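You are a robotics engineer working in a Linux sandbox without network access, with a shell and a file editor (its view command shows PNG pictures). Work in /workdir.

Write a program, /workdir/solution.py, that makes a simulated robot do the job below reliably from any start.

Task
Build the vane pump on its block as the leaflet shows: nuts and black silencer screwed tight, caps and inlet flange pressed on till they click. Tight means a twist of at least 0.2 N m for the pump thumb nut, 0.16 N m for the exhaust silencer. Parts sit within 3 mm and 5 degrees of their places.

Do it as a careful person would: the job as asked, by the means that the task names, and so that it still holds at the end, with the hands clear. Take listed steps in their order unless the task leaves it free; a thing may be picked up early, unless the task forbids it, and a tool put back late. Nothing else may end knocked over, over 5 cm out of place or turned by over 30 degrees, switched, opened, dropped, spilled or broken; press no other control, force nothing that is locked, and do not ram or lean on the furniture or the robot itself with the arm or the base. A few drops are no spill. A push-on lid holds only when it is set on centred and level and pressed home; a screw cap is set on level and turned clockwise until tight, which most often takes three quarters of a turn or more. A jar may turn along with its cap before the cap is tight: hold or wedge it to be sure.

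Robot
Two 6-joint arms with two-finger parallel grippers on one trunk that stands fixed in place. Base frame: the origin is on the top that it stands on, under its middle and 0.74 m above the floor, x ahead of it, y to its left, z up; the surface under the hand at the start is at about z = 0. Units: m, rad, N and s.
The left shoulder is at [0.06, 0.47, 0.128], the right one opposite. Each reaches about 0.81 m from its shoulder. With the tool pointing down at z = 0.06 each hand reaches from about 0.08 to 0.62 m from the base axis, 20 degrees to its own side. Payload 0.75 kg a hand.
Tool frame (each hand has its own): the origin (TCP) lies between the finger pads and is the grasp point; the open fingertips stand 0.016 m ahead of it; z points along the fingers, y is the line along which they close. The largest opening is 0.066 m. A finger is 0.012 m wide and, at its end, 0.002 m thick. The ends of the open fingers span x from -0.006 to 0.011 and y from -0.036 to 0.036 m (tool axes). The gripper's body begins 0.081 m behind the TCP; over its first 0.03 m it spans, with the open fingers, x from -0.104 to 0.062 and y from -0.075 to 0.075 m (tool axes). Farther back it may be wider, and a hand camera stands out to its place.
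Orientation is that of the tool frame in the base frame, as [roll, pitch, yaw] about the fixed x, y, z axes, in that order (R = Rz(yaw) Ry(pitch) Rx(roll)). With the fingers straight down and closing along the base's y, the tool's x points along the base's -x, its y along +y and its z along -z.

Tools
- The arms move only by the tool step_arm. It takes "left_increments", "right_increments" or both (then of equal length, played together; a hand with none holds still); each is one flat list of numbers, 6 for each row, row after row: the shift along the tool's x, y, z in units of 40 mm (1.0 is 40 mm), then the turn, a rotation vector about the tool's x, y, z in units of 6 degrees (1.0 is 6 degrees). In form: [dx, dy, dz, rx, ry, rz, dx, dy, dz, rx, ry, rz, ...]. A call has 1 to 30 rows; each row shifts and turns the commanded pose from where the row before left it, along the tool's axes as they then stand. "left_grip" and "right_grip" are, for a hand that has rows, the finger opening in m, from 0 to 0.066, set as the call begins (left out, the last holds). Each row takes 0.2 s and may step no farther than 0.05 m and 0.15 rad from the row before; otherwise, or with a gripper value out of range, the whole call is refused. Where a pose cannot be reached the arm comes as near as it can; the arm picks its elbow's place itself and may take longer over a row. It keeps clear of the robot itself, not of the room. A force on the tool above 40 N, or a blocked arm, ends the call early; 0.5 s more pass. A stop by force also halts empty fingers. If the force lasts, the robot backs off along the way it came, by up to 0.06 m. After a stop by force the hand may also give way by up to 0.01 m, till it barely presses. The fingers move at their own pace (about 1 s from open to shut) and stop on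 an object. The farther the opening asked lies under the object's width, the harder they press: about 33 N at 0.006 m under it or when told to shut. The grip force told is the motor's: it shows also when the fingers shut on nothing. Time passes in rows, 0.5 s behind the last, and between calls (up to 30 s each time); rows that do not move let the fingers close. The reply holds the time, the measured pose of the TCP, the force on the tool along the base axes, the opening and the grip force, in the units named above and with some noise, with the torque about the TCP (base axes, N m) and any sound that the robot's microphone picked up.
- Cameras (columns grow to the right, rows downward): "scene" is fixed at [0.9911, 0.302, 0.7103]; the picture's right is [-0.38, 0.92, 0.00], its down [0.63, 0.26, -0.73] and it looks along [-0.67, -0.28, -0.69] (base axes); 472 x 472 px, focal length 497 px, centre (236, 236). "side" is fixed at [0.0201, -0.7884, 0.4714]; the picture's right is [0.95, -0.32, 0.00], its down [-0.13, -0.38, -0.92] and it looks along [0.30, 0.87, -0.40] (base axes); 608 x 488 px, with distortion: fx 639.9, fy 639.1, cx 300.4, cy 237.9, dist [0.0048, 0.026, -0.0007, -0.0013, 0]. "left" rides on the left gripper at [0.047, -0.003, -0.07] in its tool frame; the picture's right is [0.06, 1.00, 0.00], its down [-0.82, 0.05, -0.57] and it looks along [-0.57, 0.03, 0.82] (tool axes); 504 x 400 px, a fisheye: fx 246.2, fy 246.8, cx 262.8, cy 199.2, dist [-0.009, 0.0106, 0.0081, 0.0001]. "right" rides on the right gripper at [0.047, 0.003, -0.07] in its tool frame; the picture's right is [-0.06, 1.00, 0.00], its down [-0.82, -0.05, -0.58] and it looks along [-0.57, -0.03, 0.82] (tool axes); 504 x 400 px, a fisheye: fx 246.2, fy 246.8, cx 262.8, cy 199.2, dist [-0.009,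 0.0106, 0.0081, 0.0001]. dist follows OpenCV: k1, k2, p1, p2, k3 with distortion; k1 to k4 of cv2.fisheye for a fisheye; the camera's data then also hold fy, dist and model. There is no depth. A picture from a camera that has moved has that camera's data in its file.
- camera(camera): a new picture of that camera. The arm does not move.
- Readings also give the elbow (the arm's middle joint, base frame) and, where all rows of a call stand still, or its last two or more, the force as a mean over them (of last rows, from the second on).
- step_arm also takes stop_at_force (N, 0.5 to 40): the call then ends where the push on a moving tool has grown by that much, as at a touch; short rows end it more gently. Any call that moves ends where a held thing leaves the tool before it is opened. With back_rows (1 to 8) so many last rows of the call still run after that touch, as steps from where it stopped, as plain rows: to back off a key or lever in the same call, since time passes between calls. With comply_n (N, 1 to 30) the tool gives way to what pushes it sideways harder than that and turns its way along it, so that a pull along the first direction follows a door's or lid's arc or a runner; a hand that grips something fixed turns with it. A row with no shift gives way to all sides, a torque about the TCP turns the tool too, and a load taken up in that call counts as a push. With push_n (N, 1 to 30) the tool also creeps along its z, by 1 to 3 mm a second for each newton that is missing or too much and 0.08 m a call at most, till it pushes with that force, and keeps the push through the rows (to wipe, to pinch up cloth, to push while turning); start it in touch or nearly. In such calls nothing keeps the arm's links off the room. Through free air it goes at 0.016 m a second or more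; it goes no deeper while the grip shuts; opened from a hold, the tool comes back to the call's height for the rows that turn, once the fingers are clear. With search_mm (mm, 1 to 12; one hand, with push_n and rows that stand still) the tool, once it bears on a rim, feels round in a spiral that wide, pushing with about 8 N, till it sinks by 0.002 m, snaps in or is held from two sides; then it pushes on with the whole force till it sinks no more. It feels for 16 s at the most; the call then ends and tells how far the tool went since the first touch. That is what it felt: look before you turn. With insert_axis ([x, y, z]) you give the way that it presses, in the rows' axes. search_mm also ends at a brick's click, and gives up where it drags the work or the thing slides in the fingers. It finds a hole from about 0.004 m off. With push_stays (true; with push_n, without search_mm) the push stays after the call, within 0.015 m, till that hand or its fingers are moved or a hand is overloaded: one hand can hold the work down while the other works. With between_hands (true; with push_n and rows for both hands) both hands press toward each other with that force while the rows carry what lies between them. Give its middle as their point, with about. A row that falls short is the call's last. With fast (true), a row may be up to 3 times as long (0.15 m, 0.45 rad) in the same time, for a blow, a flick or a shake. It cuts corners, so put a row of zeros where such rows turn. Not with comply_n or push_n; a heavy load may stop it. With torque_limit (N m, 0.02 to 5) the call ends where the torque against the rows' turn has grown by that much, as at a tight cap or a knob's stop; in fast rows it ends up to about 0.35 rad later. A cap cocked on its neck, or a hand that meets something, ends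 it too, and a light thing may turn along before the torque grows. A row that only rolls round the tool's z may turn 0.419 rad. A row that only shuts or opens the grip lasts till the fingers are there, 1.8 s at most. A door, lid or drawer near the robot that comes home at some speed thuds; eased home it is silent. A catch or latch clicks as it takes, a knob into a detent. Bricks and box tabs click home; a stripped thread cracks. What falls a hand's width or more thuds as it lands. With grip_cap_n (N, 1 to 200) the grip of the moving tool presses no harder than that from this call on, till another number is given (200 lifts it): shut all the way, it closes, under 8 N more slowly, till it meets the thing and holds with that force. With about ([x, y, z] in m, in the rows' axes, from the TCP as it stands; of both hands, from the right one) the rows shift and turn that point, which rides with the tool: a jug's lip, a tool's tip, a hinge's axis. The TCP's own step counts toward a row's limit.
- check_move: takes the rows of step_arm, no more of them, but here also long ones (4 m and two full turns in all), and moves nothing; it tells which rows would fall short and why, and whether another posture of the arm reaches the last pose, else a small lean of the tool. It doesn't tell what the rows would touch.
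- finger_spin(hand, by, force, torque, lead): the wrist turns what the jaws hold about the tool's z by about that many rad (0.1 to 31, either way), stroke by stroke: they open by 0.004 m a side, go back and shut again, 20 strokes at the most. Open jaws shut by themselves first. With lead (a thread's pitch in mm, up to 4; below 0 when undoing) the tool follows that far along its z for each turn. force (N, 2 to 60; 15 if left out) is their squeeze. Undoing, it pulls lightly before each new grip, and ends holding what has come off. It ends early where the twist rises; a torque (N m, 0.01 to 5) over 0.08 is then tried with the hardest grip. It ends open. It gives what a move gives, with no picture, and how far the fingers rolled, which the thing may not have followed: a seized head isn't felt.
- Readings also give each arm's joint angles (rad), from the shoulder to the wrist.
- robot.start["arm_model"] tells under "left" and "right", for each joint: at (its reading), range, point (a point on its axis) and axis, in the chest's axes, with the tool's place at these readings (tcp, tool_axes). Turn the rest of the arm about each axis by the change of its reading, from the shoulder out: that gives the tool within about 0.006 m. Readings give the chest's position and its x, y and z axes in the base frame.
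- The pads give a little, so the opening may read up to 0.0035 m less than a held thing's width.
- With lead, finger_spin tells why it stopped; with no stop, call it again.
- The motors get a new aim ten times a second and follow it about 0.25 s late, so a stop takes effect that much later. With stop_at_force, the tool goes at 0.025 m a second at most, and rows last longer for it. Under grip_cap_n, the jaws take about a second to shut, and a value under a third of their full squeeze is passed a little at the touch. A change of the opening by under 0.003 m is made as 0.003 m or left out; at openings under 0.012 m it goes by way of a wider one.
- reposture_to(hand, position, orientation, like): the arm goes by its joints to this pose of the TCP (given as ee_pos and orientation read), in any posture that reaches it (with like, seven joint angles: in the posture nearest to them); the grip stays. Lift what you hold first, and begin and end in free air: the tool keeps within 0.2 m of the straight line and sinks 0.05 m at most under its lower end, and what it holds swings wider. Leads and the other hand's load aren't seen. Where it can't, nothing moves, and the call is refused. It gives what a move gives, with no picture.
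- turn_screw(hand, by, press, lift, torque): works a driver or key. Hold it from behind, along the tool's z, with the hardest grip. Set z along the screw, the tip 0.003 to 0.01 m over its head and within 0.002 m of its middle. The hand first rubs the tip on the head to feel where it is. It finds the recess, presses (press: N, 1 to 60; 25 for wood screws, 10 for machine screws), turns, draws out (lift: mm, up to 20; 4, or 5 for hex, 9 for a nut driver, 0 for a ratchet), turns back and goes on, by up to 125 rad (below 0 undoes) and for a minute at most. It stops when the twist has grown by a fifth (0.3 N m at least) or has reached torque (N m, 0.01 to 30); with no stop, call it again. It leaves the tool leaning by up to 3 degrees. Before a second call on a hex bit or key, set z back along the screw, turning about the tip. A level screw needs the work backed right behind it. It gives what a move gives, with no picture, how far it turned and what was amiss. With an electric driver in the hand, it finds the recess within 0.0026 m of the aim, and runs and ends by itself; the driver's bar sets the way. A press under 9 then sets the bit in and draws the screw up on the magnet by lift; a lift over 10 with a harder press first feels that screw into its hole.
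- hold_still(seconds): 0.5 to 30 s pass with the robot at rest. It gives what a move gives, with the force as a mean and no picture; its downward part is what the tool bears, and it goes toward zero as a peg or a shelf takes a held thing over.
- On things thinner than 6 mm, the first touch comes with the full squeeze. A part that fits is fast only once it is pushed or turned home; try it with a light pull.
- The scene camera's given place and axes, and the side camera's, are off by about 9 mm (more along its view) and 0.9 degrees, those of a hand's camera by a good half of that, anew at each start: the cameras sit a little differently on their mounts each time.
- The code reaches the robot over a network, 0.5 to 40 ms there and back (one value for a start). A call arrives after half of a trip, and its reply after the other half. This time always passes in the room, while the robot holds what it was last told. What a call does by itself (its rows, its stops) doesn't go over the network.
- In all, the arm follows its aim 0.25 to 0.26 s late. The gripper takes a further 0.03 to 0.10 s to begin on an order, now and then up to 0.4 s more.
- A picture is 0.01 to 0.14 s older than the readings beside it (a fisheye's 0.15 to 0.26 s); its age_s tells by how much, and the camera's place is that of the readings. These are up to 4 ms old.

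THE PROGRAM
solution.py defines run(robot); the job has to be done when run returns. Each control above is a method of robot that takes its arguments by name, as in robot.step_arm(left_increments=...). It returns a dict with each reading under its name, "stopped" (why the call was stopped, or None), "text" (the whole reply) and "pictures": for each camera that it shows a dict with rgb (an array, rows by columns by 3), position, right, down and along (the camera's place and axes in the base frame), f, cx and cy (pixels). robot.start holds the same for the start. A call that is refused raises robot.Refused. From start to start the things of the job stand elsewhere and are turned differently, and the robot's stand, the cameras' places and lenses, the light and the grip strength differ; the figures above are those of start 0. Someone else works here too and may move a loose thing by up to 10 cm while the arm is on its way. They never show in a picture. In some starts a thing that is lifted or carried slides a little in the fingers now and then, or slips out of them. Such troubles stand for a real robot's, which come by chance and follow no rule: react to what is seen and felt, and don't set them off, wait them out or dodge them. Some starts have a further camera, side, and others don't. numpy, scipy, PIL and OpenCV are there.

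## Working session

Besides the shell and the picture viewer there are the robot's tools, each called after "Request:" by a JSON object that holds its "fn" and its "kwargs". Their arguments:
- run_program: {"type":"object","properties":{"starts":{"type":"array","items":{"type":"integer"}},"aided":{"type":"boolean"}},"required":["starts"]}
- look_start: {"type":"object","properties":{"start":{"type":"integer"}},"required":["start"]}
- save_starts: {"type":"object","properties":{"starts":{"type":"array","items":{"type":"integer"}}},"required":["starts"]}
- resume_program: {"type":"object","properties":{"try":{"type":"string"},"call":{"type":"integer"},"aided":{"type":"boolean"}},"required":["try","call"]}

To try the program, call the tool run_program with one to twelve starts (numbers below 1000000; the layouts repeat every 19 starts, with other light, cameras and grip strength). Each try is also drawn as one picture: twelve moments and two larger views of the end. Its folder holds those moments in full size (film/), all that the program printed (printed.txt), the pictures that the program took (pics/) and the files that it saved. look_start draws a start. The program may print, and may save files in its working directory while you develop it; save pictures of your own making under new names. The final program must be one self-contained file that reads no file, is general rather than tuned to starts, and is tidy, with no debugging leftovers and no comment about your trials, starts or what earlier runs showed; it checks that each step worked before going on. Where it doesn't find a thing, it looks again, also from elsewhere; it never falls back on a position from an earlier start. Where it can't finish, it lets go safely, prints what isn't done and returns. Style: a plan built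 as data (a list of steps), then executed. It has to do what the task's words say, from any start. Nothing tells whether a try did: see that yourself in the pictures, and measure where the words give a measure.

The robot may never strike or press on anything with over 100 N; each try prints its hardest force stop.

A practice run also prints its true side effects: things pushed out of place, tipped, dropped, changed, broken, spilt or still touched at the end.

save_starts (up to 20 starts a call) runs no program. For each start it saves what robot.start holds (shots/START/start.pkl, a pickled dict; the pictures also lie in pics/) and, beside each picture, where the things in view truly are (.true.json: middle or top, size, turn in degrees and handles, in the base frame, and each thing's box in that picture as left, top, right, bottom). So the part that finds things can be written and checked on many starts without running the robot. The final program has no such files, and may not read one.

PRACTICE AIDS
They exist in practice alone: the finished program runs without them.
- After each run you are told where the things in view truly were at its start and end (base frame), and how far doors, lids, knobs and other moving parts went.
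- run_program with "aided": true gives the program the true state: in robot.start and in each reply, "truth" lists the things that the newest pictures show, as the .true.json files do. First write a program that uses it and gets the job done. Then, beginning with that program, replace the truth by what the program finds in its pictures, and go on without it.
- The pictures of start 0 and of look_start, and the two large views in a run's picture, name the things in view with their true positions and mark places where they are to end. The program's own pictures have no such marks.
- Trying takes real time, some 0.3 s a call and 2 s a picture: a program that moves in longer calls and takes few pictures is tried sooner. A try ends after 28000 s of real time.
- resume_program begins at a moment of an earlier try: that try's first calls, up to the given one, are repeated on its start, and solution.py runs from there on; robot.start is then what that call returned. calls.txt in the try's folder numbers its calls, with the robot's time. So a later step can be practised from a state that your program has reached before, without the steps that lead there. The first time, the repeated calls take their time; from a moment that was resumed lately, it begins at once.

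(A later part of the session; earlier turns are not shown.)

```bash
cd /workdir && cat src/a_geom.py src/b_vision.py; cat dev/dbg.py dev/y0.py dev/y2.py dev/build.py dev/tr.sh
```

```text
import copy
from collections import namedtuple
from functools import lru_cache
from itertools import takewhile

import cv2
import numpy as np
from scipy import fft
from scipy.ndimage import gaussian_filter, maximum_filter
from scipy.spatial import ConvexHull
from scipy.spatial.transform import Rotation

MM = 0.001
DEG = np.pi / 180


# ---------------------------------------------------------------- poses (4 x 4 matrices)

def pose(position=(0, 0, 0), turn=(0, 0, 0)):
    """The pose with this position and rotation vector."""
    T = np.eye(4)
    T[:3, :3] = cv2.Rodrigues(np.array(turn, float))[0]
    T[:3, 3] = position
    return T


def shift(x=0.0, y=0.0, z=0.0):
    return pose((x, y, z))


def turn_x(angle):
    return pose(turn=(angle, 0, 0))


def turn_y(angle):
    return pose(turn=(0, angle, 0))


def turn_z(angle):
    return pose(turn=(0, 0, angle))


def about_z(angle):
    c, s = np.cos(angle), np.sin(angle)
    return np.array([[c, -s, 0], [s, c, 0], [0, 0, 1]])


def about_y(angle):
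    c, s = np.cos(angle), np.sin(angle)
    return np.array([[c, 0, s], [0, 1, 0], [-s, 0, c]])


def inv(T):
    out = np.eye(4)
    out[:3, :3] = T[:3, :3].T
    out[:3, 3] = -T[:3, :3].T @ T[:3, 3]
    return out


def apply(T, points):
    return np.asarray(points, float) @ T[:3, :3].T + T[:3, 3]


def adjoint(T):
    """The matrix that takes twists in the frame T to the frame that T is given in."""
    x, y, z = T[:3, 3]
    out = np.zeros((6, 6))
    out[:3, :3] = out[3:, 3:] = T[:3, :3]
    out[:3, 3:] = np.array([[0, -z, y], [z, 0, -x], [-y, x, 0]]) @ T[:3, :3]
    return out


def twist(T):
    """Position and rotation vector of a pose, as six numbers."""
    return np.r_[T[:3, 3], Rotation.from_matrix(T[:3, :3]).as_rotvec()]


def yaw_of(T):
    return np.arctan2(T[1, 0] - T[0, 1], T[0, 0] + T[1, 1])


def tilt_of(T):
    return np.arccos(np.clip(T[2, 2], -1, 1))


def wrap(angle, period=2 * np.pi):
    return (angle + period / 2) % period - period / 2


def norm(v):
    return np.linalg.norm(v, axis=-1)


def unit(v):
    return v / (norm(v)[..., None] + 1e-12)


def turn_between(a, b):
    """The smallest rotation vector that takes direction a to direction b."""
    axis = np.cross(a, b)
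    return unit(axis) * np.arctan2(norm(axis), np.dot(a, b))


# ---------------------------------------------------------------- shapes

def rounded(hx, hy, radii=0.0, at=(0, 0), step=1.5):
    """Points and outward normals round a rectangle with rounded corners (all in mm)."""
    radii = np.broadcast_to(radii, 4)
    signs = np.array([(1, 1), (-1, 1), (-1, -1), (1, -1)])
    centres = signs * ([hx, hy] - radii[:, None])
    rows = []
    for k in range(4):
        count = int(round(radii[k] * np.pi / 2 / min(step, 0.4 * radii[k] + 1e-9)))
        for a in (k + (np.arange(count) + 0.5) / max(count, 1)) * np.pi / 2:
            n = np.array([np.cos(a), np.sin(a)])
            rows.append(np.r_[centres[k] + radii[k] * n, n])
        n = np.array([np.cos((k + 1) * np.pi / 2), np.sin((k + 1) * np.pi / 2)])
        a, b = centres[k] + radii[k] * n, centres[(k + 1) % 4] + radii[(k + 1) % 4] * n
        count = int(round(norm(b - a) / step))
        rows += [np.r_[a + (b - a) * (i + 0.5) / count, n] for i in range(count)]
    return (np.array(rows) + [*at, 0, 0]) * [MM, MM, 1, 1]


def circle(radius, at=(0, 0), step=1.5):
    return rounded(radius, radius, radius, at, step)


def flatted(radius, half_x, at=(0, 0)):
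    """A circle with two flats at x = +-half_x (mm)."""
    rows = circle(radius, step=0.8)
    flat = np.abs(rows[:, 0]) > half_x * MM
    side = np.sign(rows[flat, 0])
    rows[flat, 0], rows[flat, 2], rows[flat, 3] = side * half_x * MM, side, 0
    return rows + [at[0] * MM, at[1] * MM, 0, 0]


class Prism:
    """A convex outline drawn up from z0 to z1 (mm). `edges` names those that show in a
    picture: t(op rim), b(ottom rim), s(ides' silhouette); h makes it a hole's mouth."""
    DIRECTIONS = np.array([(np.cos(a), np.sin(a)) for a in np.arange(24) * np.pi / 12])

    def __init__(self, outline, z0, z1, edges="tbs", weight=1.0):
        self.outline, self.z0, self.z1 = outline, z0 * MM, z1 * MM
        self.edges, self.weight = edges, weight
        self.support = (outline[:, :2] @ self.DIRECTIONS.T).max(0)
        self.solid = "h" not in edges and z1 > z0
        self.levels = np.linspace(self.z0, self.z1, max(int((z1 - z0) / 1.5), 1) + 2)[1:-1]

    def lines(self, eye):
        """Runs of edge points, each with its tangents, that face an eye at this place."""
        xy, n = self.outline[:, :2], self.outline[:, 2:]
        facing = ((eye[:2] - xy) * n).sum(1)
        tangents = np.c_[-n[:, 1], n[:, 0], np.zeros(len(n))]
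        runs = []
        for name, z, open_to_eye in (("t", self.z1, eye[2] > self.z1), ("b", self.z0, eye[2] < self.z0)):
            if name in self.edges:
                seen = np.full(len(xy), open_to_eye) | ((facing > 0) & self.solid)
                runs.append((np.c_[xy, np.full(len(xy), z)], tangents, seen))
        if "s" in self.edges:
            for i in (np.argmax(np.roll(facing, 1) * (facing <= 0) > 0), np.argmax(np.roll(facing, 1) * (facing > 0) < 0)):
                corner = self.corner(i, facing)
                count = len(self.levels)
                runs.append((np.c_[np.tile(corner, (count, 1)), self.levels], np.tile([0., 0, 1], (count, 1)),
                             np.full(count, facing.max() > 0)))
        return runs

    def corner(self, i, facing):
        """Where the outline turns away from the eye, between its points i - 1 and i."""
        a, b = self.outline[i - 1], self.outline[i]
        if a[2:] @ b[2:] < 0.7:
            return np.linalg.solve([a[2:], b[2:]], [a[:2] @ a[2:], b[:2] @ b[2:]])
        share = np.clip(facing[i - 1] / (facing[i - 1] - facing[i] + 1e-12), 0, 1)
        return a[:2] + (b[:2] - a[:2]) * share

    def placed(self, T):
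        """This prism, standing upright on another, at T."""
        R = about_z(yaw_of(T))[:2, :2]
        outline = np.c_[self.outline[:, :2] @ R.T + T[:2, 3], self.outline[:, 2:] @ R.T]
        return Prism(outline, (self.z0 + T[2, 3]) / MM, (self.z1 + T[2, 3]) / MM, self.edges.replace("b", ""))

    def planes(self):
        normals = np.r_[np.c_[self.DIRECTIONS, np.zeros(24)], [[0, 0, 1], [0, 0, -1]]]
        return normals, np.r_[self.support, self.z1, -self.z0]

    def skin(self):
        """Points on the rims, and on the sides of a slim prism."""
        count = int((self.z1 - self.z0) / 0.006) + 2 if np.ptp(self.outline[:, 1]) < 0.05 else 2
        rim = self.outline[::2, :2]
        return np.concatenate([np.c_[rim, np.full(len(rim), z)] for z in np.linspace(self.z0, self.z1, count)])


class Lump:
    """The convex body round some corners (mm), with no edges to look for."""
    solid = True

    def __init__(self, corners):
        self.hull = ConvexHull(np.asarray(corners) * MM)
        self.equations = np.unique(self.hull.equations.round(6), axis=0)

    def lines(self, eye):
        return []

    def planes(self):
        return self.equations[:, :3], -self.equations[:, 3]

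    def skin(self):
        pairs = {tuple(sorted(face[[k - 1, k]])) for face in self.hull.simplices for k in range(3)}
        ends = [self.hull.points[list(pair)] for pair in pairs]
        return np.concatenate([np.linspace(a, b, int(norm(b - a) / 0.02) + 2) for a, b in ends])


class Wire:
    """A straight edge from a to b (mm)."""
    solid, weight = False, 1.0

    def __init__(self, a, b, count=16):
        self.points = (np.array(a) + np.outer((np.arange(count) + 0.5) / count, np.subtract(b, a))) * MM
        self.tangents = np.tile(unit(np.subtract(b, a)), (count, 1))

    def lines(self, eye):
        return [(self.points, self.tangents, np.full(len(self.points), True))]


class Solid:
    """A shape's convex bodies and points on them, for telling how near two things come."""
    FAR = 0.02

    def __init__(self, shape):
        normals, offsets = zip(*(prism.planes() for prism in shape if prism.solid))
        self.normals, self.offsets = np.concatenate(normals), np.concatenate(offsets)
        self.first = np.cumsum([0] + [len(body) for body in offsets[:-1]])
        self.points = np.unique(np.concatenate([prism.skin() for prism in shape if prism.solid]), axis=0)
        self.low, self.high = self.points.min(0), self.points.max(0)
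        self.middle = (self.low + self.high) / 2
        self.radius = norm(self.points - self.middle).max()

    def distance(self, points):
        near = points[((points > self.low - self.FAR) & (points < self.high + self.FAR)).all(1)]
        if not len(near):
            return self.FAR
        return min(np.maximum.reduceat(near @ self.normals.T - self.offsets, self.first, 1).min(), self.FAR)

    def apart(self, other, T):
        """The gap to another solid that stands at T in this one's frame, up to FAR."""
        middle = apply(T, other.middle)
        if norm(middle - np.clip(middle, self.low, self.high)) > other.radius + self.FAR:
            return self.FAR
        return min(self.distance(apply(T, other.points)), other.distance(apply(inv(T), self.points)))


def hidden(planes, eye, points, margin):
    """Which points a convex body (normals, offsets), grown by the margin, hides from the eye."""
    normals, offsets = planes
    room = offsets + margin - normals @ eye
    pace = (points - eye) @ normals.T
    at = room / np.where(np.abs(pace) < 1e-12, 1e-12, pace)
    enter = np.where(pace < 0, at, 0).max(1)
    leave = np.where(pace >= 0, at, 1).min(1)
    return enter < np.minimum(leave, 1)


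def moved(planes, T):
    normals = planes[0] @ T[:3, :3].T
    return normals, planes[1] + normals @ T[:3, 3]


def bodies(shape, T):
    """The convex bodies of a shape (a list of prisms) that stands at T."""
    return [moved(prism.planes(), T) for prism in shape if prism.solid]


def visible_edges(shape, eye, run_length=4):
    """Edge points of a shape with tangents, the number of the short piece each belongs to,
    weights, and whether the shape itself leaves them in view."""
    columns, pieces = [], 0
    for index, prism in enumerate(shape):
        for points, tangents, seen in prism.lines(eye):
            piece = np.arange(len(points)) * max(len(points) // run_length, 1) // len(points)
            columns.append((points, tangents, pieces + piece, np.full(len(points), prism.weight), seen,
                            np.full(len(points), index)))
            pieces += piece[-1] + 1
    points, tangents, piece, weight, seen, owner = (np.concatenate(c) for c in zip(*columns))
    for index, prism in enumerate(shape):
        if prism.solid:
            others = np.flatnonzero(seen & (owner != index))
            seen[others] = ~hidden(prism.planes(), eye, points[others], -0.25 * MM)
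    return points, tangents, piece, weight, seen


# ---------------------------------------------------------------- pictures

class View:
    """A fisheye picture, the camera's pose, and the convex bodies that stand in its way."""

    def __init__(self, picture, T):
        self.rgb, self.T = picture["rgb"], T
        self.focal = np.array([picture["f"], picture["fy"]], float)
        self.centre = np.array([picture["cx"], picture["cy"]], float)
        self.dist = np.array(picture["dist"], float)
        self.image = cv2.GaussianBlur(self.rgb.astype(np.float32), (0, 0), 0.6)
        self.screens, self.chart = [], None

    def bend(self, angle):
        a2, k = angle * angle, self.dist
        return 1 + a2 * (k[0] + a2 * (k[1] + a2 * (k[2] + a2 * k[3])))

    def project(self, points):
        local = (points - self.T[:3, 3]) @ self.T[:3, :3]
        radius = np.hypot(local[..., 0], local[..., 1]) + 1e-12
        angle = np.arctan2(radius, local[..., 2])
        return local[..., :2] * (angle * self.bend(angle) / radius)[..., None] * self.focal + self.centre

    def rays(self, pixels):
        flat = (np.asarray(pixels, float) - self.centre) / self.focal
        radius = norm(flat) + 1e-12
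        angle = radius
        for _ in range(6):
            angle = radius / self.bend(angle)
        local = np.concatenate([flat * (np.sin(angle) / radius)[..., None], np.cos(angle)[..., None]], -1)
        return local @ self.T[:3, :3].T

    def on_level(self, pixels, z):
        """Where the rays through these pixels meet the level z."""
        rays = self.rays(pixels)
        return self.T[:3, 3] + rays * ((z - self.T[2, 3]) / np.minimum(rays[..., 2], -1e-6))[..., None]

    def inside(self, pixels, border=5):
        rows, columns = self.rgb.shape[:2]
        return ((pixels > border).all(-1) & (pixels < [columns - border, rows - border]).all(-1)
                & (norm(pixels - self.centre) < 1.03 * self.focal[0]))

    def sees(self, points, margin=1.5 * MM):
        seen = self.inside(self.project(points))
        for screen in self.screens:
            seen[seen] = ~hidden(screen, self.T[:3, 3], points[seen], margin)
        return seen

    def sample(self, pixels, image=None):
        pixels = pixels.astype(np.float32)
        return cv2.remap(self.image if image is None else image, pixels[..., 0], pixels[..., 1],
                         cv2.INTER_CUBIC, borderMode=cv2.BORDER_REPLICATE)


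class Edges:
    """How strong an edge the picture has across each visible piece of a shape's edges,
    at offsets of up to `reach` pixels from where the pose T puts them."""
    STEP = 0.5
    FAINT = 0.02

    def __init__(self, view, shape, T, reach):
        points, tangents, piece, weight, seen = visible_edges(shape, apply(inv(T), view.T[:3, 3]))
        self.share = 0.0
        self.offsets = np.arange(-reach, reach + 0.01, self.STEP)
        facing = seen.sum()
        seen[seen] = view.sees(apply(T, points[seen]))
        seen &= np.bincount(piece, seen)[piece] >= np.minimum(np.bincount(piece)[piece], 3)
        self.index = np.flatnonzero(seen)
        self.count = 0
        if not seen.any():
            return
        self.share = seen.sum() / facing
        points, tangents = points[seen], tangents[seen]
        _, first, size = np.unique(piece[seen], return_index=True, return_counts=True)
        self.count, self.first, self.size = len(first), first, size
        self.pixels = view.project(apply(T, points))
        along = view.project(apply(T, points + 0.5 * MM * tangents)) - self.pixels
        self.normals = unit(np.c_[along[:, 1], -along[:, 0]])
        length = np.add.reduceat(norm(along) * 3, first)
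        self.weight = weight[seen][first] * np.minimum(length / 6, 1)
        steps = np.r_[self.offsets[0] - self.STEP, self.offsets, self.offsets[-1] + self.STEP]
        profile = self.mean(view.sample(self.pixels[:, None] + self.normals[:, None] * steps[:, None]))
        self.slope = (profile[:, 2:] - profile[:, :-2]) / (2 * self.STEP) / (profile.mean((1, 2), keepdims=True) + 30)
        grey = self.slope.mean(-1)
        self.strength = np.sqrt(grey ** 2 + 2 * ((self.slope - grey[..., None]) ** 2).mean(-1))
        nudges = np.eye(6) * 1e-5
        rates = [((view.project(apply(T, points + d[:3] + np.cross(d[3:], points))) - self.pixels)
                  * self.normals).sum(1) / 1e-5 for d in nudges]
        self.rates = self.mean(np.array(rates).T)

    def mean(self, values):
        return np.add.reduceat(values, self.first) / self.size.reshape(-1, *[1] * (values.ndim - 1))

    def peaks(self, keep=3):
        """Offsets and credit (0 to 1) of the strongest edges across each piece."""
        s = self.strength
        left, mid, right = s[:, :-2], s[:, 1:-1], s[:, 2:]
        height = np.where((mid >= left) & (mid > right), mid, 0)
        place = self.offsets[1:-1] + self.STEP * 0.5 * (right - left) / np.maximum(2 * mid - left - right, 1e-9)
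        best = np.argsort(-height, 1)[:, :keep]
        height, place = np.take_along_axis(height, best, 1), np.take_along_axis(place, best, 1)
        credit = height ** 2 / (height ** 2 + self.FAINT ** 2) * np.sqrt(height / (height[:, :1] + 1e-9))
        return np.where(height > 0, place, 0), credit


class Fit:
    """A fitted pose, the share of the visible edges that the picture bears out (score),
    their weight in all (support), the share of edges in view, and the pose's covariance."""

    def __init__(self, T, score=0.0, support=0.0, share=0.0, covariance=None):
        self.T, self.score, self.support, self.share, self.covariance = T, score, support, share, covariance


def fit_shape(views, shape, guess, spread, reaches=(6, 3, 2), start=None):
    """Move a shape from the guessed pose onto the edges in the views. `spread` tells how far
    off the guess may be: six standard deviations along and about the shape's axes, or a covariance."""
    spread = np.asarray(spread, float)
    prior = np.diag(spread ** -2.0) if spread.ndim == 1 else np.linalg.inv(spread)
    T = guess if start is None else start
    for reach in reaches:
        found = [e for e in (Edges(view, shape, T, reach + 1) for view in views) if e.count]
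        if not found:
            return Fit(T)
        rates = np.concatenate([e.rates for e in found])
        weight = np.concatenate([e.weight for e in found])
        place, credit = (np.concatenate(c) for c in zip(*(e.peaks() for e in found)))
        away, move = twist(inv(guess) @ T), np.zeros(6)
        for width in np.geomspace(0.6 * reach, max(0.2 * reach, 0.5), 8):
            match = credit * np.exp(-0.5 * ((place - (rates @ move)[:, None]) / width) ** 2)
            belief = weight[:, None] * match * credit / (match.sum(1, keepdims=True) + 0.1) / (0.4 + width) ** 2
            information = (rates.T * belief.sum(1)) @ rates + prior
            move = np.linalg.solve(information, rates.T @ (belief * place).sum(1) - prior @ away)
        T = T @ pose(move[:3], move[3:])
    agree = (credit * np.exp(-0.5 * ((place - (rates @ move)[:, None]) / 0.6) ** 2)).max(1)
    return Fit(T, (weight * agree).sum() / weight.sum(), (weight * agree).sum(),
               max(e.share for e in found), np.linalg.inv(information))




import pickle,time,os
np.set_printoptions(precision=2,suppress=True,linewidth=170)
SC=np.array([1000,1000,1000,57.3,57.3,57.3])
COUNT=[0]
def overlay(view,items,scale=2):
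    im=cv2.resize(view.rgb[:,:,::-1],None,fx=scale,fy=scale,interpolation=cv2.INTER_CUBIC)
    for k,(shape,T) in enumerate(items):
        pts,tg,piece,w,seen=visible_edges(shape,apply(inv(T),view.T[:3,3]))
        P=apply(T,pts[seen]); P=P[view.sees(P)]
        for u in (view.project(P)+0.5)*scale-0.5: cv2.circle(im,(int(u[0]*16),int(u[1]*16)),8,[(0,0,255),(0,255,0),(255,0,255),(255,255,0)][k%4],-1,cv2.LINE_AA,4)
    return im
def note(tag,view,items=()):
    COUNT[0]+=1; os.makedirs('o',exist_ok=True)
    cv2.imwrite(f'o/{COUNT[0]:03d}_{tag.replace(" ","_")}.jpg',overlay(view,items),[1,88])
    pickle.dump((view.rgb,view.T,view.screens,[T for _,T in items]),open(f'o/{COUNT[0]:03d}.pkl','wb'))
    return COUNT[0]
class Counting:
    def __init__(s,robot): s.r=robot; s.n=0; s.start=robot.start; s.Refused=robot.Refused
    def __getattr__(s,name):
        if name.startswith('__'): raise AttributeError(name)
        f=getattr(s.r,name)
        def call(*a,**k):
            s.n+=1; r=f(*a,**k)
            extra={key:v for key,v in r.items() if not key.startswith(('left_','right_','chest')) and key not in ('text','truth','pictures','time_s','stopped','every row is in reach','arm_model','stops so far')}
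            if extra or r.get('stopped'): trace('REPLY',name,r.get('stopped'),str(extra)[:600])
            with open('replies.txt','a') as o: print(s.n,name,{a:b for a,b in k.items() if 'incr' not in a},' | '.join(l for l in r['text'].split('\n') if not l.startswith(('left_','right_','chest','time_s')) and 'joints allow' not in l)[:900],file=o)
            return r
        return call
def upgrade(F):
    F.__class__=Builder
    old,F.bench.built=F.bench.built,[]
    for p in old: F.bench.build_in(p)
    return F
class Keep(pickle.Pickler):
    def persistent_id(s,o):
        if isinstance(o,Counting): return ('robot',)
        if isinstance(o,type) and globals().get(o.__name__) is o: return ('global',o.__name__)
        if isinstance(o,Kind):
            for k,v in globals().items():
                if v is o: return ('global',k)
def checkpoint(state,robot):
    os.makedirs('ck',exist_ok=True); [setattr(a,'reply',{'stopped':None}) for a in state.arms]; Keep(open(f'ck/{robot.n}.pkl','wb')).dump(state); trace('CHECKPOINT')
def restore(robot,run,n):
    import glob
    class Load(pickle.Unpickler):
        def persistent_load(s,p): return robot if p[0]=='robot' else globals()[p[1]]
    robot.n=n
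    return Load(open(glob.glob(f'/workdir/runs/{run}*/ck/{n}.pkl')[0],'rb')).load()
ROBOT=[None]
def trace(*a):
    with open('trace.txt','a') as f: print(f'[{ROBOT[0].n if ROBOT[0] else 0}]',*[str(x).replace('np.float64','').replace('array','') for x in a],file=f)

def run(robot):
    robot=ROBOT[0]=Counting(robot); F=Fitter(robot); F.survey(); checkpoint(F,robot)
    for s in PLAN:
        trace('=====',s.kind.name); s.action(F,s); checkpoint(F,robot)

def run(robot):
    robot=ROBOT[0]=Counting(robot); F=upgrade(restore(robot,'024_start0',395))
    for s in PLAN[10:]:
        trace('=====',s.action.__name__,s.kind.name,F.arms[0].reply.get('time_s')); F.carry_out(s,2); checkpoint(F,robot)
import sys,glob,re
files=sys.argv[1].split(',')
out=''
for f in files:
    f=f if '/' in f else glob.glob(f'/workdir/src/{f}_*.py')[0]
    out+=open(f).read()
if len(sys.argv)>2:
    out=''.join(l for l in out.splitlines(True) if not l.rstrip().endswith('#DEV'))
open('/workdir/solution.py','w').write(out)
compile(out,'solution.py','exec')
print(len(out.splitlines()),'lines')
#!/bin/bash
# tr.sh RUN [tail N] [width]
grep -v -e "REPLY camera" -e 'REPLY step_arm None {"[a-z]* joints allow[^{]*]}$' /workdir/runs/$1*/trace.txt | sed -E 's/"[a-z]+ joints allow a turn about the tool.s z of": \[[^]]*\],? ?//; s/  +/ /g' | cut -c1-${3:-200} | tail -${2:-40}
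```

```bash
cd /workdir && dev/tr.sh 031 900 150 | awk -F'[][]' '$2>=800' | grep -v -e "^\[[0-9]*\] lower" -e "] block " -e "] settle" | head -150; ls runs/031_start0/ck
```

```text
[803] locate pump thumb nut 0.88 0.99 21 [ 29.17 41.78 107.02 0.01 -0. 0. ] 56
[804] shut 0.0244 33.0 [0.45 1.11 0.08]
[805] REPLY step_arm stopped in row 20 (left hand): the force on the tool passed its limit at 40 N (the readings are from after the stop); the command
[805] STOP stopped in row 20 (left hand): the force on the tool passed its limit [-2.4 6.6 0.2] [ 0.82 0.54 1.13 -0.02 1.47 -1.88]
[806] turned False lag [0. 0. 0. 0. 0. 0.] tz 0.088 0.022 F [ 5.2 -0.3 -2.1] gap 0.0 rise 0.9
[811] shut 0.0241 32.7 [-1.33 -5.62 1.94]
[812] REPLY step_arm stopped in row 10 (left hand): the force on the tool passed its limit at 40 N (the readings are from after the stop); the command
[812] STOP stopped in row 10 (left hand): the force on the tool passed its limit [ 3.4 -4. 2.1] [0.86 0.55 1.11 0.03 1.56 1. ]
[813] turned False lag [0. 0. 0. 0. 0. 0.] tz 0.003 -0.03 F [ 3.2 -3.3 2.3] gap 0.0 rise 0.1
[817] REPLY step_arm stopped in row 11 (left hand): the force on the tool passed its limit at 60 N (the readings are from after the stop); the command
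[817] STOP stopped in row 11 (left hand): the force on the tool passed its limit [ 7.6 -9.8 2.2] [ 0.85 0.52 1.13 0.01 1.65 -1.57]
[818] shut 0.0 25.5 [-23.51 23.37 8.41]
[821] turned True lag [ -1.15 -18.85 5.65 -6.65 9.08 4.02] tz 0.011 0.033 F [ 5.6 -6.5 -1. ] gap 0.0 rise 0
[826] shut 0.0241 33.1 [-0.79 -4.17 0.61]
[827] REPLY step_arm stopped in row 9 (left hand): the force on the tool passed its limit at 40 N (the readings are from after the stop); the commande
[827] STOP stopped in row 9 (left hand): the force on the tool passed its limit a [-4.8 0.9 10.6] [0.86 0.54 1.12 0.04 1.55 1.03]
[828] turned False lag [0. 0. 0. 0. 0. 0.] tz 0.03 -0.027 F [ 5.6 -9.4 6.2] gap 0.0 rise 0
[832] REPLY step_arm stopped in row 13 (left hand): the force on the tool passed its limit at 59 N (the readings are from after the stop); the command
[832] STOP stopped in row 13 (left hand): the force on the tool passed its limit [ 9.8 -12. 2.9] [ 0.84 0.52 1.13 -0. 1.64 -1.62]
[833] locate pump thumb nut 0.93 0.25 6 [ 29.17 42.02 105.65 0. 0. 0. ] 58
[834] shut 0.0 25.7 [-14.58 30. 8.75]
[837] turned True lag [ -2.81 -24.45 16.08 -0.64 0.18 -7.79] tz 0.031 0.014 F [ 11.7 -15.7 4.8] gap 0.0 rise 0
[842] shut 0.0244 33.2 [-0.35 -2. 0.72]
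[843] REPLY step_arm stopped in row 12 (left hand): the force on the tool passed its limit at 40 N (the readings are from after the stop); the command
[843] STOP stopped in row 12 (left hand): the force on the tool passed its limit [-2.5 1.1 5.1] [0.85 0.55 1.11 0.03 1.57 0.79]
[844] REPLY step_arm stopped in row 2 (left hand): the held thing left the tool; the commanded pose is now the measured one {'stopped in row 2 (left h
[844] STOP stopped in row 2 (left hand): the held thing left the tool; the comman [ 8.3 -9.5 6.6] [0.86 0.55 1.11 0.03 1.58 0.81]
[844] turned False lag [0. 0. 0. 0. 0. 0.] tz -0.064 -0.004 F [ 8.3 -9.5 6.6] gap 0.0 rise 0
[848] REPLY step_arm stopped in row 12 (left hand): the force on the tool passed its limit at 58 N (the readings are from after the stop); the command
[848] STOP stopped in row 12 (left hand): the force on the tool passed its limit [ 6.8 -8.3 0.4] [ 0.82 0.52 1.13 -0.01 1.64 -1.63]
[849] shut 0.0 25.5 [-8.75 34.09 7.39]
[850] REPLY step_arm stopped in row 14 (left hand): the force on the tool passed its limit at 46 N (the readings are from after the stop); the command
[850] STOP stopped in row 14 (left hand): the force on the tool passed its limit [ 4.4 -5.9 3.9] [0.85 0.52 1.12 0.01 1.57 1.75]
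[851] turned False lag [0. 0. 0. 0. 0. 0.] tz -0.053 -0.042 F [ 2. -3.9 3.5] gap 0.0 rise 0
[857] shut 0.0244 32.8 [-0.46 -1.49 1.02]
[858] REPLY step_arm stopped in row 12 (left hand): the force on the tool passed its limit at 54 N (the readings are from after the stop); the command
[858] STOP stopped in row 12 (left hand): the force on the tool passed its limit [ 1.6 -1.2 3.1] [0.86 0.55 1.11 0.03 1.58 0.75]
[859] turned False lag [0. 0. 0. 0. 0. 0.] tz -0.005 -0.013 F [-1.4 -1.1 2. ] gap 0.0 rise 0
[863] REPLY step_arm stopped in row 10 (left hand): the force on the tool passed its limit at 59 N (the readings are from after the stop); the command
[863] STOP stopped in row 10 (left hand): the force on the tool passed its limit [ 1.2 -0.6 -1.8] [ 0.82 0.52 1.13 -0.02 1.6 -1.64]
[864] locate pump thumb nut 0.91 0.33 7 [ 29.01 42.19 106.4 -0. -0. 0. ] 60
[865] shut 0.0 25.4 [ 2.57 31.62 5.86]
[866] REPLY step_arm stopped in row 14 (left hand): the force on the tool passed its limit at 58 N (the readings are from after the stop); the command
[866] STOP stopped in row 14 (left hand): the force on the tool passed its limit [-3.7 3.4 -1.9] [0.83 0.52 1.13 0. 1.57 1.79]
[867] turned False lag [0. 0. 0. 0. 0. 0.] tz -0.028 0.023 F [-2.9 4.4 -1.1] gap 0.0 rise 0
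[869] REPLY step_arm stopped in row 1 (left hand): the force on the tool passed its limit at 48 N (the readings are from after the stop); the commande
[869] STOP stopped in row 1 (left hand): the force on the tool passed its limit a [-4. 2.6 -0.8] [0.84 0.5 1.14 0.01 1.62 1.78]
[874] shut 0.0246 32.7 [0.31 0.22 1.57]
[875] REPLY step_arm stopped in row 11 (left hand): the force on the tool passed its limit at 40 N (the readings are from after the stop); the command
[875] STOP stopped in row 11 (left hand): the force on the tool passed its limit [ 2.6 -2.2 4.8] [0.85 0.55 1.11 0.02 1.56 0.76]
[876] turned False lag [0. 0. 0. 0. 0. 0.] tz -0.038 -0.047 F [ 3.2 -3.9 4.9] gap 0.0207 rise 0
[882] shut 0.0246 33.0 [ 0.07 -1.12 1.38]
[883] REPLY step_arm stopped in row 11 (left hand): the force on the tool passed its limit at 40 N (the readings are from after the stop); the command
[883] STOP stopped in row 11 (left hand): the force on the tool passed its limit [-0.5 0.3 2.7] [0.85 0.54 1.12 0.02 1.54 0.82]
[884] turned False lag [0. 0. 0. 0. 0. 0.] tz -0.06 -0.025 F [-0.5 -0.2 2.2] gap 0.0211 rise 0
[890] shut 0.0246 32.9 [-0.06 -0.86 0.86]
[891] REPLY step_arm stopped in row 11 (left hand): the force on the tool passed its limit at 40 N (the readings are from after the stop); the command
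[891] STOP stopped in row 11 (left hand): the force on the tool passed its limit [ 4.4 -6.8 8.5] [0.85 0.55 1.11 0.02 1.56 0.85]
[892] turned False lag [0. 0. 0. 0. 0. 0.] tz -0.239 -0.159 F [ 3.6 -4.6 7.2] gap 0.0206 rise 0
[898] locate pump thumb nut 0.92 0.99 22 [ 29.12 41.83 106.95 0.01 -0. 0. ] 62
[899] shut 0.0248 32.6 [ 0.14 -0.23 1.29]
[901] turned True lag [ 1.47 -40.78 -8.86 2.1 3.06 -17.38] tz 0.21 0.149 F [ 2.2 -2.2 -9.7] gap 0.0248 rise 0
[905] shut 0.0248 32.8 [ 0.01 -0.64 0.53]
[907] turned True lag [ 21.94 -46.45 1.01 18.3 20.28 -26.84] tz 0.341 0.306 F [ 27. -20.2 -2.3] gap 0.0213 rise 0
[911] shut 0.0248 33.0 [ 0.23 0.25 -0.17]
[913] turned True lag [ 4.6 -43.89 -5.29 2.43 4.5 -23.71] tz 0.22 0.2 F [ 16.7 -18.6 2.1] gap 0.0248 rise 0
[917] shut 0.0248 33.0 [0.25 0.69 0.31]
[919] turned True lag [ 21.64 -45.89 -3.28 20.02 28.47 -23.19] tz 0.218 0.294 F [ 24.5 -17.6 -6.2] gap 0.0213 rise 0
[924] locate pump thumb nut 0.83 0.98 20 [ 29.4 41.93 106.32 -0. 0.01 0. ] 64
[924] CHECKPOINT
[924] ===== start exhaust silencer None
[924] route exhaust silencer ['right 23/23 (0.7,0.2) [ 0.21 -0.07]', 'right 45/45 (0.8,0.8) [ 0.22 -0.16]', 'right 0/0 (0.0,0.0) [ 0.32 -0. ]']
[931] refit exhaust silencer 0.66 0.96 [ 0.74 -1.31 0. -0.64 0.12 0.01] 65
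[933] refit exhaust silencer 0.54 0.99 [ 1.08 0.32 0.35 0.31 -0.37 -0. ] 66
[940] held 29.7 25.1 0.66 0.92 [-0.5 -0.85 -3.82 0.13 2.29 0.78] 67
[944] held 29.5 22.5 0.61 0.91 [-0.07 -0.61 -1.32 -0.61 -0.23 -1.49] 68
[950] route exhaust silencer ['right 45/45 (0.8,0.8) [ 0.22 -0.16]', 'right 0/0 (0.0,0.0) [ 0.32 -0. ]']
[956] refit exhaust silencer 0.59 0.99 [-2.08 -2.66 -0.07 -0.42 -0.47 0.01] 69
[958] refit exhaust silencer 0.62 1.0 [ 0.79 -0.33 -0.91 -0.28 -0.32 0.01] 70
[965] held 30.4 26.2 0.72 0.89 [-0.18 -0.77 0.09 0.1 -0.06 0.22] 71
[968] held 30.3 22.1 0.61 0.89 [ 0.04 0. -0.1 -0.09 0.11 -0.01] 72
[974] route exhaust silencer ['right 0/0 (0.0,0.0) [ 0.32 -0. ]']
[978] refit exhaust silencer 0.65 0.99 [ 0.36 -0.72 1.76 -0.13 0.17 -0. ] 73
[980] refit exhaust silencer 0.64 0.99 [-0.5 0.03 -0.3 -0.11 0.22 0. ] 74
[985] held 30.4 19.7 0.55 0.78 [-0.44 -0.66 0.73 -0.12 -0.19 0. ] 75
[985] arc [ 22.5 -60. ]
[988] held 30.4 23.9 0.63 0.84 [ 0.98 0.13 -3.3 0.08 -1.18 0. ] 76
[990] held 30.4 23.5 0.62 0.84 [ 0.06 0.06 -0.05 0.08 -0.06 0. ] 78
[994] held 30.4 21.1 0.56 0.85 [ 0.04 0.02 -0.08 0.09 -0.72 0.01] 80
[994] INSERTED [ 0.71 0.3 0.34 -0.74 0.69 -0.06]
[997] held 30.4 23.7 0.63 0.86 [-0.02 0.1 -0.25 0.21 -2.23 0.02] 82
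[997] pulled 0.21770139691228152 [-10.1 -15. -31.8] [ 0.15 -0.35 0.4 -0.78 1.74 -59.81]
[1001] CHECKPOINT
[1001] ===== tighten exhaust silencer None
[1001] arc right 0.0 [ 22.5 -52.5]
[1004] locate exhaust silencer 0.61 0.99 25 [-43.29 -51.07 35.19 -0.05 -0.04 165.01] 85
[1006] shut 0.0303 32.8 [-1.18 -1.27 7.44]
[1008] turned True lag [ -5.6 -34. -17.04 1.82 1.08 15.61] tz 0.047 0.052 F [ 8.2 18.6 2.2] gap 0.0303 rise 6.0
[1012] shut 0.0304 33.1 [0.27 0.67 4.49]
[1014] turned True lag [ -1.99 -39.43 -17.84 5.91 6.37 11.22] tz 0.06 0.08 F [10.9 20.8 -1.2] gap 0.0304 rise 5.7
[1018] shut 0.0301 33.0 [-0.01 0.26 4.48]
[1020] turned True lag [ -2.64 -39.54 -17.54 6.13 4.87 14.29] tz 0.111 0.069 F [ 9.3 16. -1.7] gap 0.0301 rise 5.5
[1024] shut 0.0304 33.8 [-0.26 0.31 5. ]
[1026] turned True lag [ -2.43 -38.99 -15.59 3.96 3.25 18.19] tz 0.027 0.016 F [ 9.9 17.7 -1.4] gap 0.0303 rise 5.2
[1030] locate exhaust silencer 0.58 0.99 26 [-43.24 -51.18 33.73 0.05 -0.04 -0. ] 87
[1031] shut 0.0304 33.3 [ 0.93 -0.35 4.34]
[1033] turned True lag [ -1.76 -42.2 -11.82 5.73 1.48 16.09] tz 0.068 0.05 F [ 9.5 18.5 0.2] gap 0.0304 rise 5.0
[1037] shut 0.0301 33.1 [ 0.16 -1.21 2.65]
[1039] turned True lag [ -4.3 -43.86 -16.38 5.72 6.08 10.75] tz 0.024 0.033 F [11.9 23.2 0.1] gap 0.0301 rise 4.7
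[1043] shut 0.0301 32.7 [ 0.58 -0.37 1.96]
[1045] turned True lag [ -1.09 -45.34 -16.17 3.79 6.58 18.13] tz 0.065 0.052 F [11.5 21.8 -3.1] gap 0.0301 rise 4.5
[1049] shut 0.0304 32.9 [ 0.97 -0.65 3.34]
[1051] turned True lag [ -2.84 -42.11 -18.74 5.33 8.1 11.83] tz 0.03 0.108 F [ 9.6 18.7 -1.9] gap 0.0304 rise 4.2
[1055] locate exhaust silencer 0.6 0.99 26 [-43.21 -51.12 32.47 0.05 -0.04 -0. ] 89
[1056] shut 0.0301 33.2 [-0.57 -0.08 3.39]
[1058] turned True lag [ -5.46 -38.04 -23.02 5.8 11.56 6.68] tz 0.01 0.019 F [11.3 21.9 -0.5] gap 0.0301 rise 4.0
[1062] shut 0.0301 32.8 [-0.51 -0.59 3.57]
[1064] turned True lag [ -5.54 -35.05 -25.06 2.45 12.11 7.87] tz 0.036 0.055 F [ 5.5 12. -3.9] gap 0.0301 rise 3.7
[1068] shut 0.0304 32.8 [0.44 1.03 4.15]
[1070] turned True lag [ -3.61 -28.99 -33.24 6.95 22.32 4.57] tz 0.032 0.075 F [ -3.2 -7. -14. ] gap 0.0304 rise 3.5
[1074] shut 0.0301 33.4 [-0.13 0.58 3.08]
[1076] turned True lag [ -2.81 -38.78 -17.48 2.02 5.35 18.34] tz 0.026 0.087 F [ 9.1 18.2 -0.2] gap 0.0301 rise 3.2
[1080] locate exhaust silencer 0.58 0.99 26 [-43.22 -51.22 31.14 0.05 -0.03 -0. ] 91
[1081] shut 0.0303 33.4 [-0.44 0.27 5.09]
[1083] turned True lag [ -2.14 -33.58 -18.68 2.9 3.5 22.15] tz 0.054 0.064 F [ 9.5 21.2 1.6] gap 0.0303 rise 3.0
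[1087] shut 0.0304 32.7 [-0.6 -0.4 -0.49]
[1089] turned True lag [ -5.7 -43.16 -19.64 2.82 6.79 53.64] tz 0.538 0.514 F [11.5 24. -0.4] gap 0.0304 rise 2.7
[1093] shut 0.0304 32.9 [-0.35 0.37 0.7 ]
[1095] turned True lag [ -5.25 -41.4 -20.9 3.03 8.6 47.76] tz 0.546 0.484 F [10.2 22.6 -0.1] gap 0.0304 rise 2.5
[1099] shut 0.0304 33.0 [-0.3 0.31 1.5 ]
[1101] turned True lag [ -6.75 -39.57 -20.21 2.93 7.52 52.18] tz 0.526 0.515 F [10.5 21.6 0.2] gap 0.0304 rise 2.2
[1106] locate exhaust silencer 0.61 1.0 25 [-43.19 -51.04 31.49 -0.02 -0.04 0. ] 93
[1106] CHECKPOINT
1001.pkl
1106.pkl
426.pkl
695.pkl
748.pkl
924.pkl
```

```bash
cd /workdir && nproc && free -g | head -2; grep -c finger_spin runs/*/calls.txt | grep -v ':0'; grep -h finger_spin runs/*/replies.txt | cut -c1-900 | head -12; cat dev/y1.py | head -60
```

```text
2
               total        used        free      shared  buff/cache   available
Mem:               3           0           3           0           0           3
def run(robot):
    import time
    robot=ROBOT[0]=Counting(robot); a=Arm(robot,'left'); b=Arm(robot,'right'); a.restart(); b.restart()
    for x in (a,b): x.follow(between(x.q,x.joints(own_side(x,*PARKED))))
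    a.follow(between(a.q,a.joints(shift(0.25,0.2,0.25)@lean(0))))
    rng=np.random.default_rng(0); bench=Bench(shift(2,0,0)); out=[]; t=time.time()
    while len(out)<500:
        c=(0,0) if len(out)%2 else (0.06,0.47); r=rng.uniform(0.07,0.17) if len(out)%2 else rng.uniform(0.12,0.24); an=rng.uniform(-1.2,2.0) if len(out)%2 else rng.uniform(-2.0,0.6)
        T=shift(c[0]+r*np.cos(an),c[1]+r*np.sin(an),rng.uniform(0.018,0.06))@lean(rng.uniform(-180,180),rng.uniform(-35,45))
        gap=rng.choice([0.013,0.04,0.066])
        if not a.reaches(T) or abs(a.joints(T)[5])>2.6 or bench.room(hand(round(gap*1000)),T)<-0.01: continue
        way=between(a.q,a.joints(T)); n=len(way); way=[way[n//3],way[2*n//3],way[-1]]; P=a.chain.tool(a.aim); rows=[]
        for q in way:
            N=a.chain.tool(q); rows+=list(twist(inv(P)@N)/np.r_[[0.04]*3,[6*DEG]*3]); P=N
        try: r=robot.check_move(left_increments=[float(x) for x in rows])
        except robot.Refused as e: print(e); continue
        out.append((T,r['text'],{k:v for k,v in r.items() if k not in('text','truth','pictures')}))
    print(time.time()-t); pickle.dump(out,open('cm.pkl','wb'))
```

```bash
cd /workdir && dev/tr.sh 031 900 150 | awk -F'[][]' '$2<800 && $2>425' | grep -v -e "^\[[0-9]*\] lower" -e "] block " -e "] settle" -e REPLY | head -120
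```

```text
[426] CHECKPOINT
[426] ===== tighten pump thumb nut None
[426] arc left 7.500000000000061 [ 52.5 -37.5]
[430] locate pump thumb nut 0.85 0.98 20 [ 29.09 -42.01 112.52 0. -0. -135.01] 13
[432] shut 0.0248 33.1 [0.89 0.42 7.98]
[434] turned True lag [ -3.51 5.39 -30.16 -3.03 17.82 -9.51] tz 0.057 0.089 F [-17.1 19.8 0. ] gap 0.0248 rise 7.3
[438] shut 0.0248 32.9 [0.57 0.35 5.89]
[440] turned True lag [ -4.44 3.12 -32.52 0.43 19.26 -7.94] tz 0.056 0.009 F [-14.9 17.5 0. ] gap 0.0246 rise 7.0
[444] shut 0.0246 33.1 [-1.2 0.38 7.49]
[446] turned True lag [ -2.37 9.9 -36.13 -1.22 16.76 -5.1 ] tz 0.076 0.048 F [-18.3 21.4 0.9] gap 0.0246 rise 6.7
[450] shut 0.0243 32.9 [-1.94 0.39 5.91]
[452] turned True lag [ -1.68 9.02 -35.64 -0.39 14.56 -6.95] tz 0.023 0.041 F [-17.8 21.6 0.1] gap 0.0243 rise 6.4
[456] locate pump thumb nut 0.82 0.99 20 [ 29.11 -42.01 111.36 -0. 0.01 0. ] 15
[457] shut 0.0243 32.9 [-0.13 0.24 5.51]
[459] turned True lag [ -2.91 10.97 -40.41 -1.57 23.55 -11.51] tz 0.056 0.049 F [-15.9 18.5 0.2] gap 0.0243 rise 6.1
[463] shut 0.0243 33.3 [-0.13 0.23 4.11]
[465] turned True lag [ -1.85 8.81 -41.1 -1.84 23.38 -3.21] tz 0.086 0.042 F [-16.3 19.7 0.2] gap 0.0243 rise 5.8
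[469] shut 0.0243 33.3 [-0.97 0.26 4.83]
[471] turned True lag [ -1.24 12.17 -42.01 1.06 19.21 -3.79] tz 0.056 0.064 F [-17.5 20.6 0. ] gap 0.0243 rise 5.5
[475] shut 0.0243 32.7 [-1.32 0.36 5.34]
[477] turned True lag [ -1.46 14.37 -42.05 2.94 18.47 -10.25] tz 0.072 0.053 F [-16.5 21.1 0.3] gap 0.0243 rise 5.2
[481] locate pump thumb nut 0.82 0.99 20 [ 29.13 -41.98 110.33 -0.01 0.02 0. ] 17
[482] shut 0.0243 33.1 [-1.22 0.48 4.33]
[484] turned True lag [ -1.52 11.89 -36.25 4.72 14.87 -5.81] tz 0.046 0.087 F [-19.1 22.5 0.6] gap 0.0243 rise 4.9
[488] shut 0.0243 32.7 [-0.56 0.29 1.71]
[490] turned True lag [ -1.53 5.36 -34.13 3.89 14.53 -7.01] tz 0.044 0.058 F [-16.6 19.4 0. ] gap 0.0243 rise 4.6
[494] shut 0.0244 33.1 [-0.27 0.24 3.69]
[496] turned True lag [ -0.87 9.62 -35.82 0.7 16.05 -5.59] tz 0.052 0.059 F [-17.4 21. -0.4] gap 0.0243 rise 4.3
[500] shut 0.0243 33.2 [0.08 0.44 2.49]
[502] turned True lag [ -1.84 5.98 -33.54 2.73 15.46 -5.42] tz -0.002 0.031 F [-16.8 20.8 0.5] gap 0.0243 rise 4.0
[506] locate pump thumb nut 0.84 0.98 20 [ 29.16 -41.96 109.19 -0. 0.01 0. ] 19
[507] shut 0.0243 32.8 [-0.94 0.27 3.61]
[509] turned True lag [ -0.38 9.67 -35.33 -0.4 10.41 -8.62] tz 0.068 0.15 F [-5.8 5.9 4.9] gap 0.0243 rise 3.7
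[513] shut 0.0243 33.5 [-0.18 0.02 3.01]
[515] turned True lag [ -0.01 13.3 -43.68 -2.71 20.88 -6.66] tz 0.054 0.068 F [-17.2 21.8 -0.5] gap 0.0243 rise 3.4
[519] shut 0.0243 33.1 [ 0.38 -0.1 -1.41]
[521] turned True lag [ -0.9 6.32 -46.47 -0.37 24.09 -2.92] tz 0.043 0.047 F [-19.1 21.6 -2.2] gap 0.0243 rise 3.1
[525] shut 0.0243 33.0 [-0. -0.14 1.9 ]
[527] turned True lag [ -0.32 5.27 -33.9 -0.73 13.31 -5.41] tz 0.039 0.061 F [-19.6 24.4 -0.1] gap 0.0243 rise 2.8
[531] locate pump thumb nut 0.85 0.98 21 [ 29.1 -42. 108.32 -0. 0.01 0. ] 21
[532] shut 0.0243 33.1 [0.37 0.01 1.83]
[534] turned True lag [ -0.69 0.46 -25.32 -1.59 7.31 0.47] tz 0.048 0.043 F [-10.1 13. 1.4] gap 0.0243 rise 2.5
[538] shut 0.0243 32.8 [ 0.07 -0.15 1.96]
[540] turned True lag [ -0.45 1.31 -26.4 0.21 7.78 -4.1 ] tz 0.113 0.066 F [-18.5 22. 0. ] gap 0.0243 rise 2.2
[544] shut 0.0243 33.5 [ 0.26 -0.25 5.08]
[546] turned True lag [ 0.44 17.52 -43.78 -2.03 20.89 -4.4 ] tz 0.114 0.094 F [-7.3 8.6 4.9] gap 0.0243 rise 1.9
[550] shut 0.0243 33.3 [ 0.49 -0.1 0.34]
[552] turned True lag [ -0.58 3.07 -31.14 0.54 12.81 -2.84] tz 0.044 0.029 F [-19.2 22.5 1.2] gap 0.0243 rise 1.6
[556] locate pump thumb nut 0.84 0.98 20 [ 29.18 -41.95 107.22 -0. 0.01 0. ] 23
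[557] shut 0.0243 32.9 [0.79 0.04 1.85]
[559] turned True lag [ -0.44 4.43 -27.3 0.8 10.94 -2.99] tz 0.125 0.134 F [-19.3 22.7 0.1] gap 0.0243 rise 1.3
[563] shut 0.0243 33.0 [ 1.59 -0.16 0.65]
[565] turned True lag [ 0.56 0.49 -23.91 -2.63 12.66 0.48] tz 0.091 0.09 F [-18.8 21.4 0.2] gap 0.0243 rise 1.0
[569] shut 0.0243 33.1 [ 1.29 -0.07 -0.28]
[571] turned True lag [ -1.01 -8.36 -11.71 1.22 4.09 -4.49] tz 0.076 0.069 F [-18.6 23. -0.1] gap 0.0244 rise 0.7
[575] shut 0.0244 33.3 [ 0.92 -0.44 -0.87]
[577] turned True lag [ 0.71 -5.28 -19.62 3.57 7.15 -5.33] tz 0.098 0.04 F [-18.9 22.8 -0.5] gap 0.0244 rise 0.4
[581] locate pump thumb nut 0.86 0.98 21 [ 29.14 -42.02 106.7 -0. 0.01 0. ] 25
[582] shut 0.0244 33.1 [ 1.36 -0.06 0.5 ]
[584] turned True lag [ 1.56 0.49 -25.69 1.23 11.56 -6.41] tz 0.177 0.158 F [-18.4 22.1 -0.3] gap 0.0244 rise 0.1
[588] shut 0.0246 32.6 [ 1.01 -0. 1.49]
[590] turned True lag [ 1.47 -2.49 -18.59 -1.76 8.63 -4.32] tz 0.157 0.129 F [-19.8 22.1 0.1] gap 0.0246 rise 0
[594] shut 0.0246 33.0 [0.39 0.09 0.2 ]
[596] turned True lag [ 3.07 -4.63 -16.64 -1.8 3.7 -7.79] tz 0.104 0.162 F [-20.7 24. -0.3] gap 0.0248 rise 0
[600] shut 0.0246 32.8 [ 1.1 -0.11 0.73]
[602] turned True lag [ 3.4 0.24 -23.59 -0.4 8.36 -7.58] tz 0.188 0.122 F [-18.6 21.4 0.2] gap 0.0248 rise 0
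[606] locate pump thumb nut 0.84 0.99 20 [ 29.13 -41.99 106.64 -0. 0.01 0. ] 27
[607] shut 0.0248 32.7 [0.62 0.29 0.94]
[609] turned True lag [ 5.25 13.41 -46.67 3.82 22.71 -3.82] tz 0.166 0.144 F [-17.8 22.6 0. ] gap 0.0248 rise 0
[613] shut 0.0248 32.4 [0.2 0. 0.65]
[615] turned True lag [ 5.76 5.69 -33.2 -0.61 15.7 -7.88] tz 0.203 0.201 F [-19.3 23. 0.2] gap 0.0248 rise 0
[619] shut 0.0248 32.6 [ 0.96 -0.1 1.56]
[621] turned True lag [ 3.87 1.31 -21.64 3.82 7.52 -6.97] tz 0.175 0.134 F [-2.8 2.2 5.2] gap 0.0248 rise 0
[625] shut 0.0248 33.3 [0.62 0.04 1.24]
[627] turned True lag [ 5.67 3.27 -26.53 2.9 11.81 -7.34] tz 0.173 0.129 F [-19.2 21.1 0. ] gap 0.0248 rise 0
[631] locate pump thumb nut 0.84 0.99 20 [ 29.14 -42. 106.63 -0. 0.01 0. ] 29
[632] shut 0.0248 33.3 [0.41 0.14 0.57]
[634] turned True lag [ 7.63 4.53 -28.7 1.58 10.21 -8.27] tz 0.214 0.217 F [-18.2 22. 1.1] gap 0.0248 rise 0
[638] shut 0.0248 32.9 [ 0.61 -0.14 -0.43]
[640] turned True lag [ 7.86 7.59 -37.25 2.51 17.76 -7.19] tz 0.237 0.241 F [-18.2 21.9 -0.1] gap 0.0249 rise 0
[644] shut 0.0248 33.0 [-0.24 0.2 -0.94]
[646] turned True lag [ 8.45 2.46 -29.45 1.52 12.67 -6.13] tz 0.201 0.13 F [ 3.2 -4.2 9.3] gap 0.0249 rise 0
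[650] shut 0.0249 33.6 [ 0.57 0.26 -4.15]
[652] turned True lag [ 8.46 1.4 -34.46 4.39 14.73 -7.06] tz 0.26 0.257 F [-13.5 16.6 -0.2] gap 0.0249 rise 0
[656] locate pump thumb nut 0.83 0.98 20 [ 29.12 -41.99 106.66 -0. 0.01 0. ] 31
[657] shut 0.0249 33.2 [ 0.43 0.01 -0.41]
[659] turned True lag [ 8.12 3.28 -32.31 4.25 14.36 -8.51] tz 0.272 0.231 F [-18.3 21.5 0.6] gap 0.0249 rise 0
[663] shut 0.0249 32.8 [ 0.44 0.19 -1.1 ]
[665] turned True lag [ 8.76 -1.68 -25.79 3.59 8.29 -8.09] tz 0.292 0.164 F [-18.3 22.1 -0.4] gap 0.0249 rise 0
[669] shut 0.0249 32.3 [ 0.21 -0.01 -0.31]
[671] turned True lag [ 7.34 0.38 -27.04 4.63 12.08 -11.57] tz 0.293 0.25 F [-17.6 21.8 0.3] gap 0.0249 rise 0
[675] shut 0.0249 33.1 [ 1.21 -0.09 -1.73]
[677] turned True lag [ 8.32 0.13 -31.21 5.88 12.69 -13.33] tz 0.283 0.244 F [-19.3 22.8 -0.3] gap 0.0249 rise 0
[681] locate pump thumb nut 0.85 0.99 20 [ 29.14 -41.98 106.63 -0.01 0.01 0. ] 33
[682] shut 0.0249 32.6 [ 1.16 -0.19 1.23]
[684] turned True lag [ 10.94 -7.03 -11.97 -1.95 1.6 -1.77] tz 0.264 0.257 F [ 11.8 -16.2 15.5] gap 0.0249 rise 0
[688] shut 0.0249 32.9 [ 0.28 0.02 -3.07]
[690] turned True lag [ 10.91 -4.44 -27.02 -1.24 14.34 -9.59] tz 0.303 0.267 F [-18.8 22.8 -1.6] gap 0.0249 rise 0
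[695] locate pump thumb nut 0.87 0.98 21 [ 29.26 -41.92 106.6 -0. 0. 0. ] 35
[695] CHECKPOINT
[695] ===== start pump thumb nut None
[695] route pump thumb nut ['right 0/0 (0.0,0.0) [ 0.2 -0.06]', 'left 0/0 (0.0,0.2) [0.4 0.09]']
[700] refit pump thumb nut 0.85 0.99 [ 0.19 0.15 0.99 0.03 -0.01 0. ] 36
[702] refit pump thumb nut 0.8 0.99 [ 0.04 0.26 0.48 0.02 -0.04 0. ] 37
[707] held 24.3 14.1 0.83 0.65 [ 0.08 -0.3 0.58 0.05 0.07 -0. ] 38
[709] held 24.3 13.5 0.79 0.65 [ 0. -0.01 -0.01 -0.04 0.08 -0. ] 39
[715] route pump thumb nut ['left 0/0 (0.0,0.2) [0.4 0.09]']
[722] refit pump thumb nut 0.86 1.0 [-0.65 -1.97 0.85 -0.01 0.07 0. ] 40
[724] refit pump thumb nut 0.91 0.98 [0.07 0.69 1.18 0.02 0.01 0. ] 41
[731] held 24.9 17.9 0.9 0.79 [-0.39 -0.59 0.25 0.11 0.03 0.01] 42
[731] arc [ 120. -120.]
[734] held 24.9 18.0 0.9 0.8 [ 0.02 -0.05 -0. -0.08 0.01 0.02] 43
[737] held 24.9 18.0 0.9 0.8 [-0.01 0.01 0. 0.01 0.02 0.01] 45
[741] held 24.9 17.9 0.9 0.8 [ 0.02 -0.02 -0. -0. 0.02 0.02] 47
[741] INSERTED [-0.09 0.77 1.93 0.14 -0.15 -0.05]
[744] held 24.8 18.2 0.87 0.82 [-0.1 0.14 -0.29 0.01 1.67 -0.01] 49
[744] pulled 0.3839446175956662 [-16.6 20.2 -23.1] [ 0.61 -0.07 -1.41 2.02 -0.72 -119.97]
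[748] CHECKPOINT
[748] ===== tighten pump thumb nut None
[748] arc left 0.0 [ 120. -120.]
```

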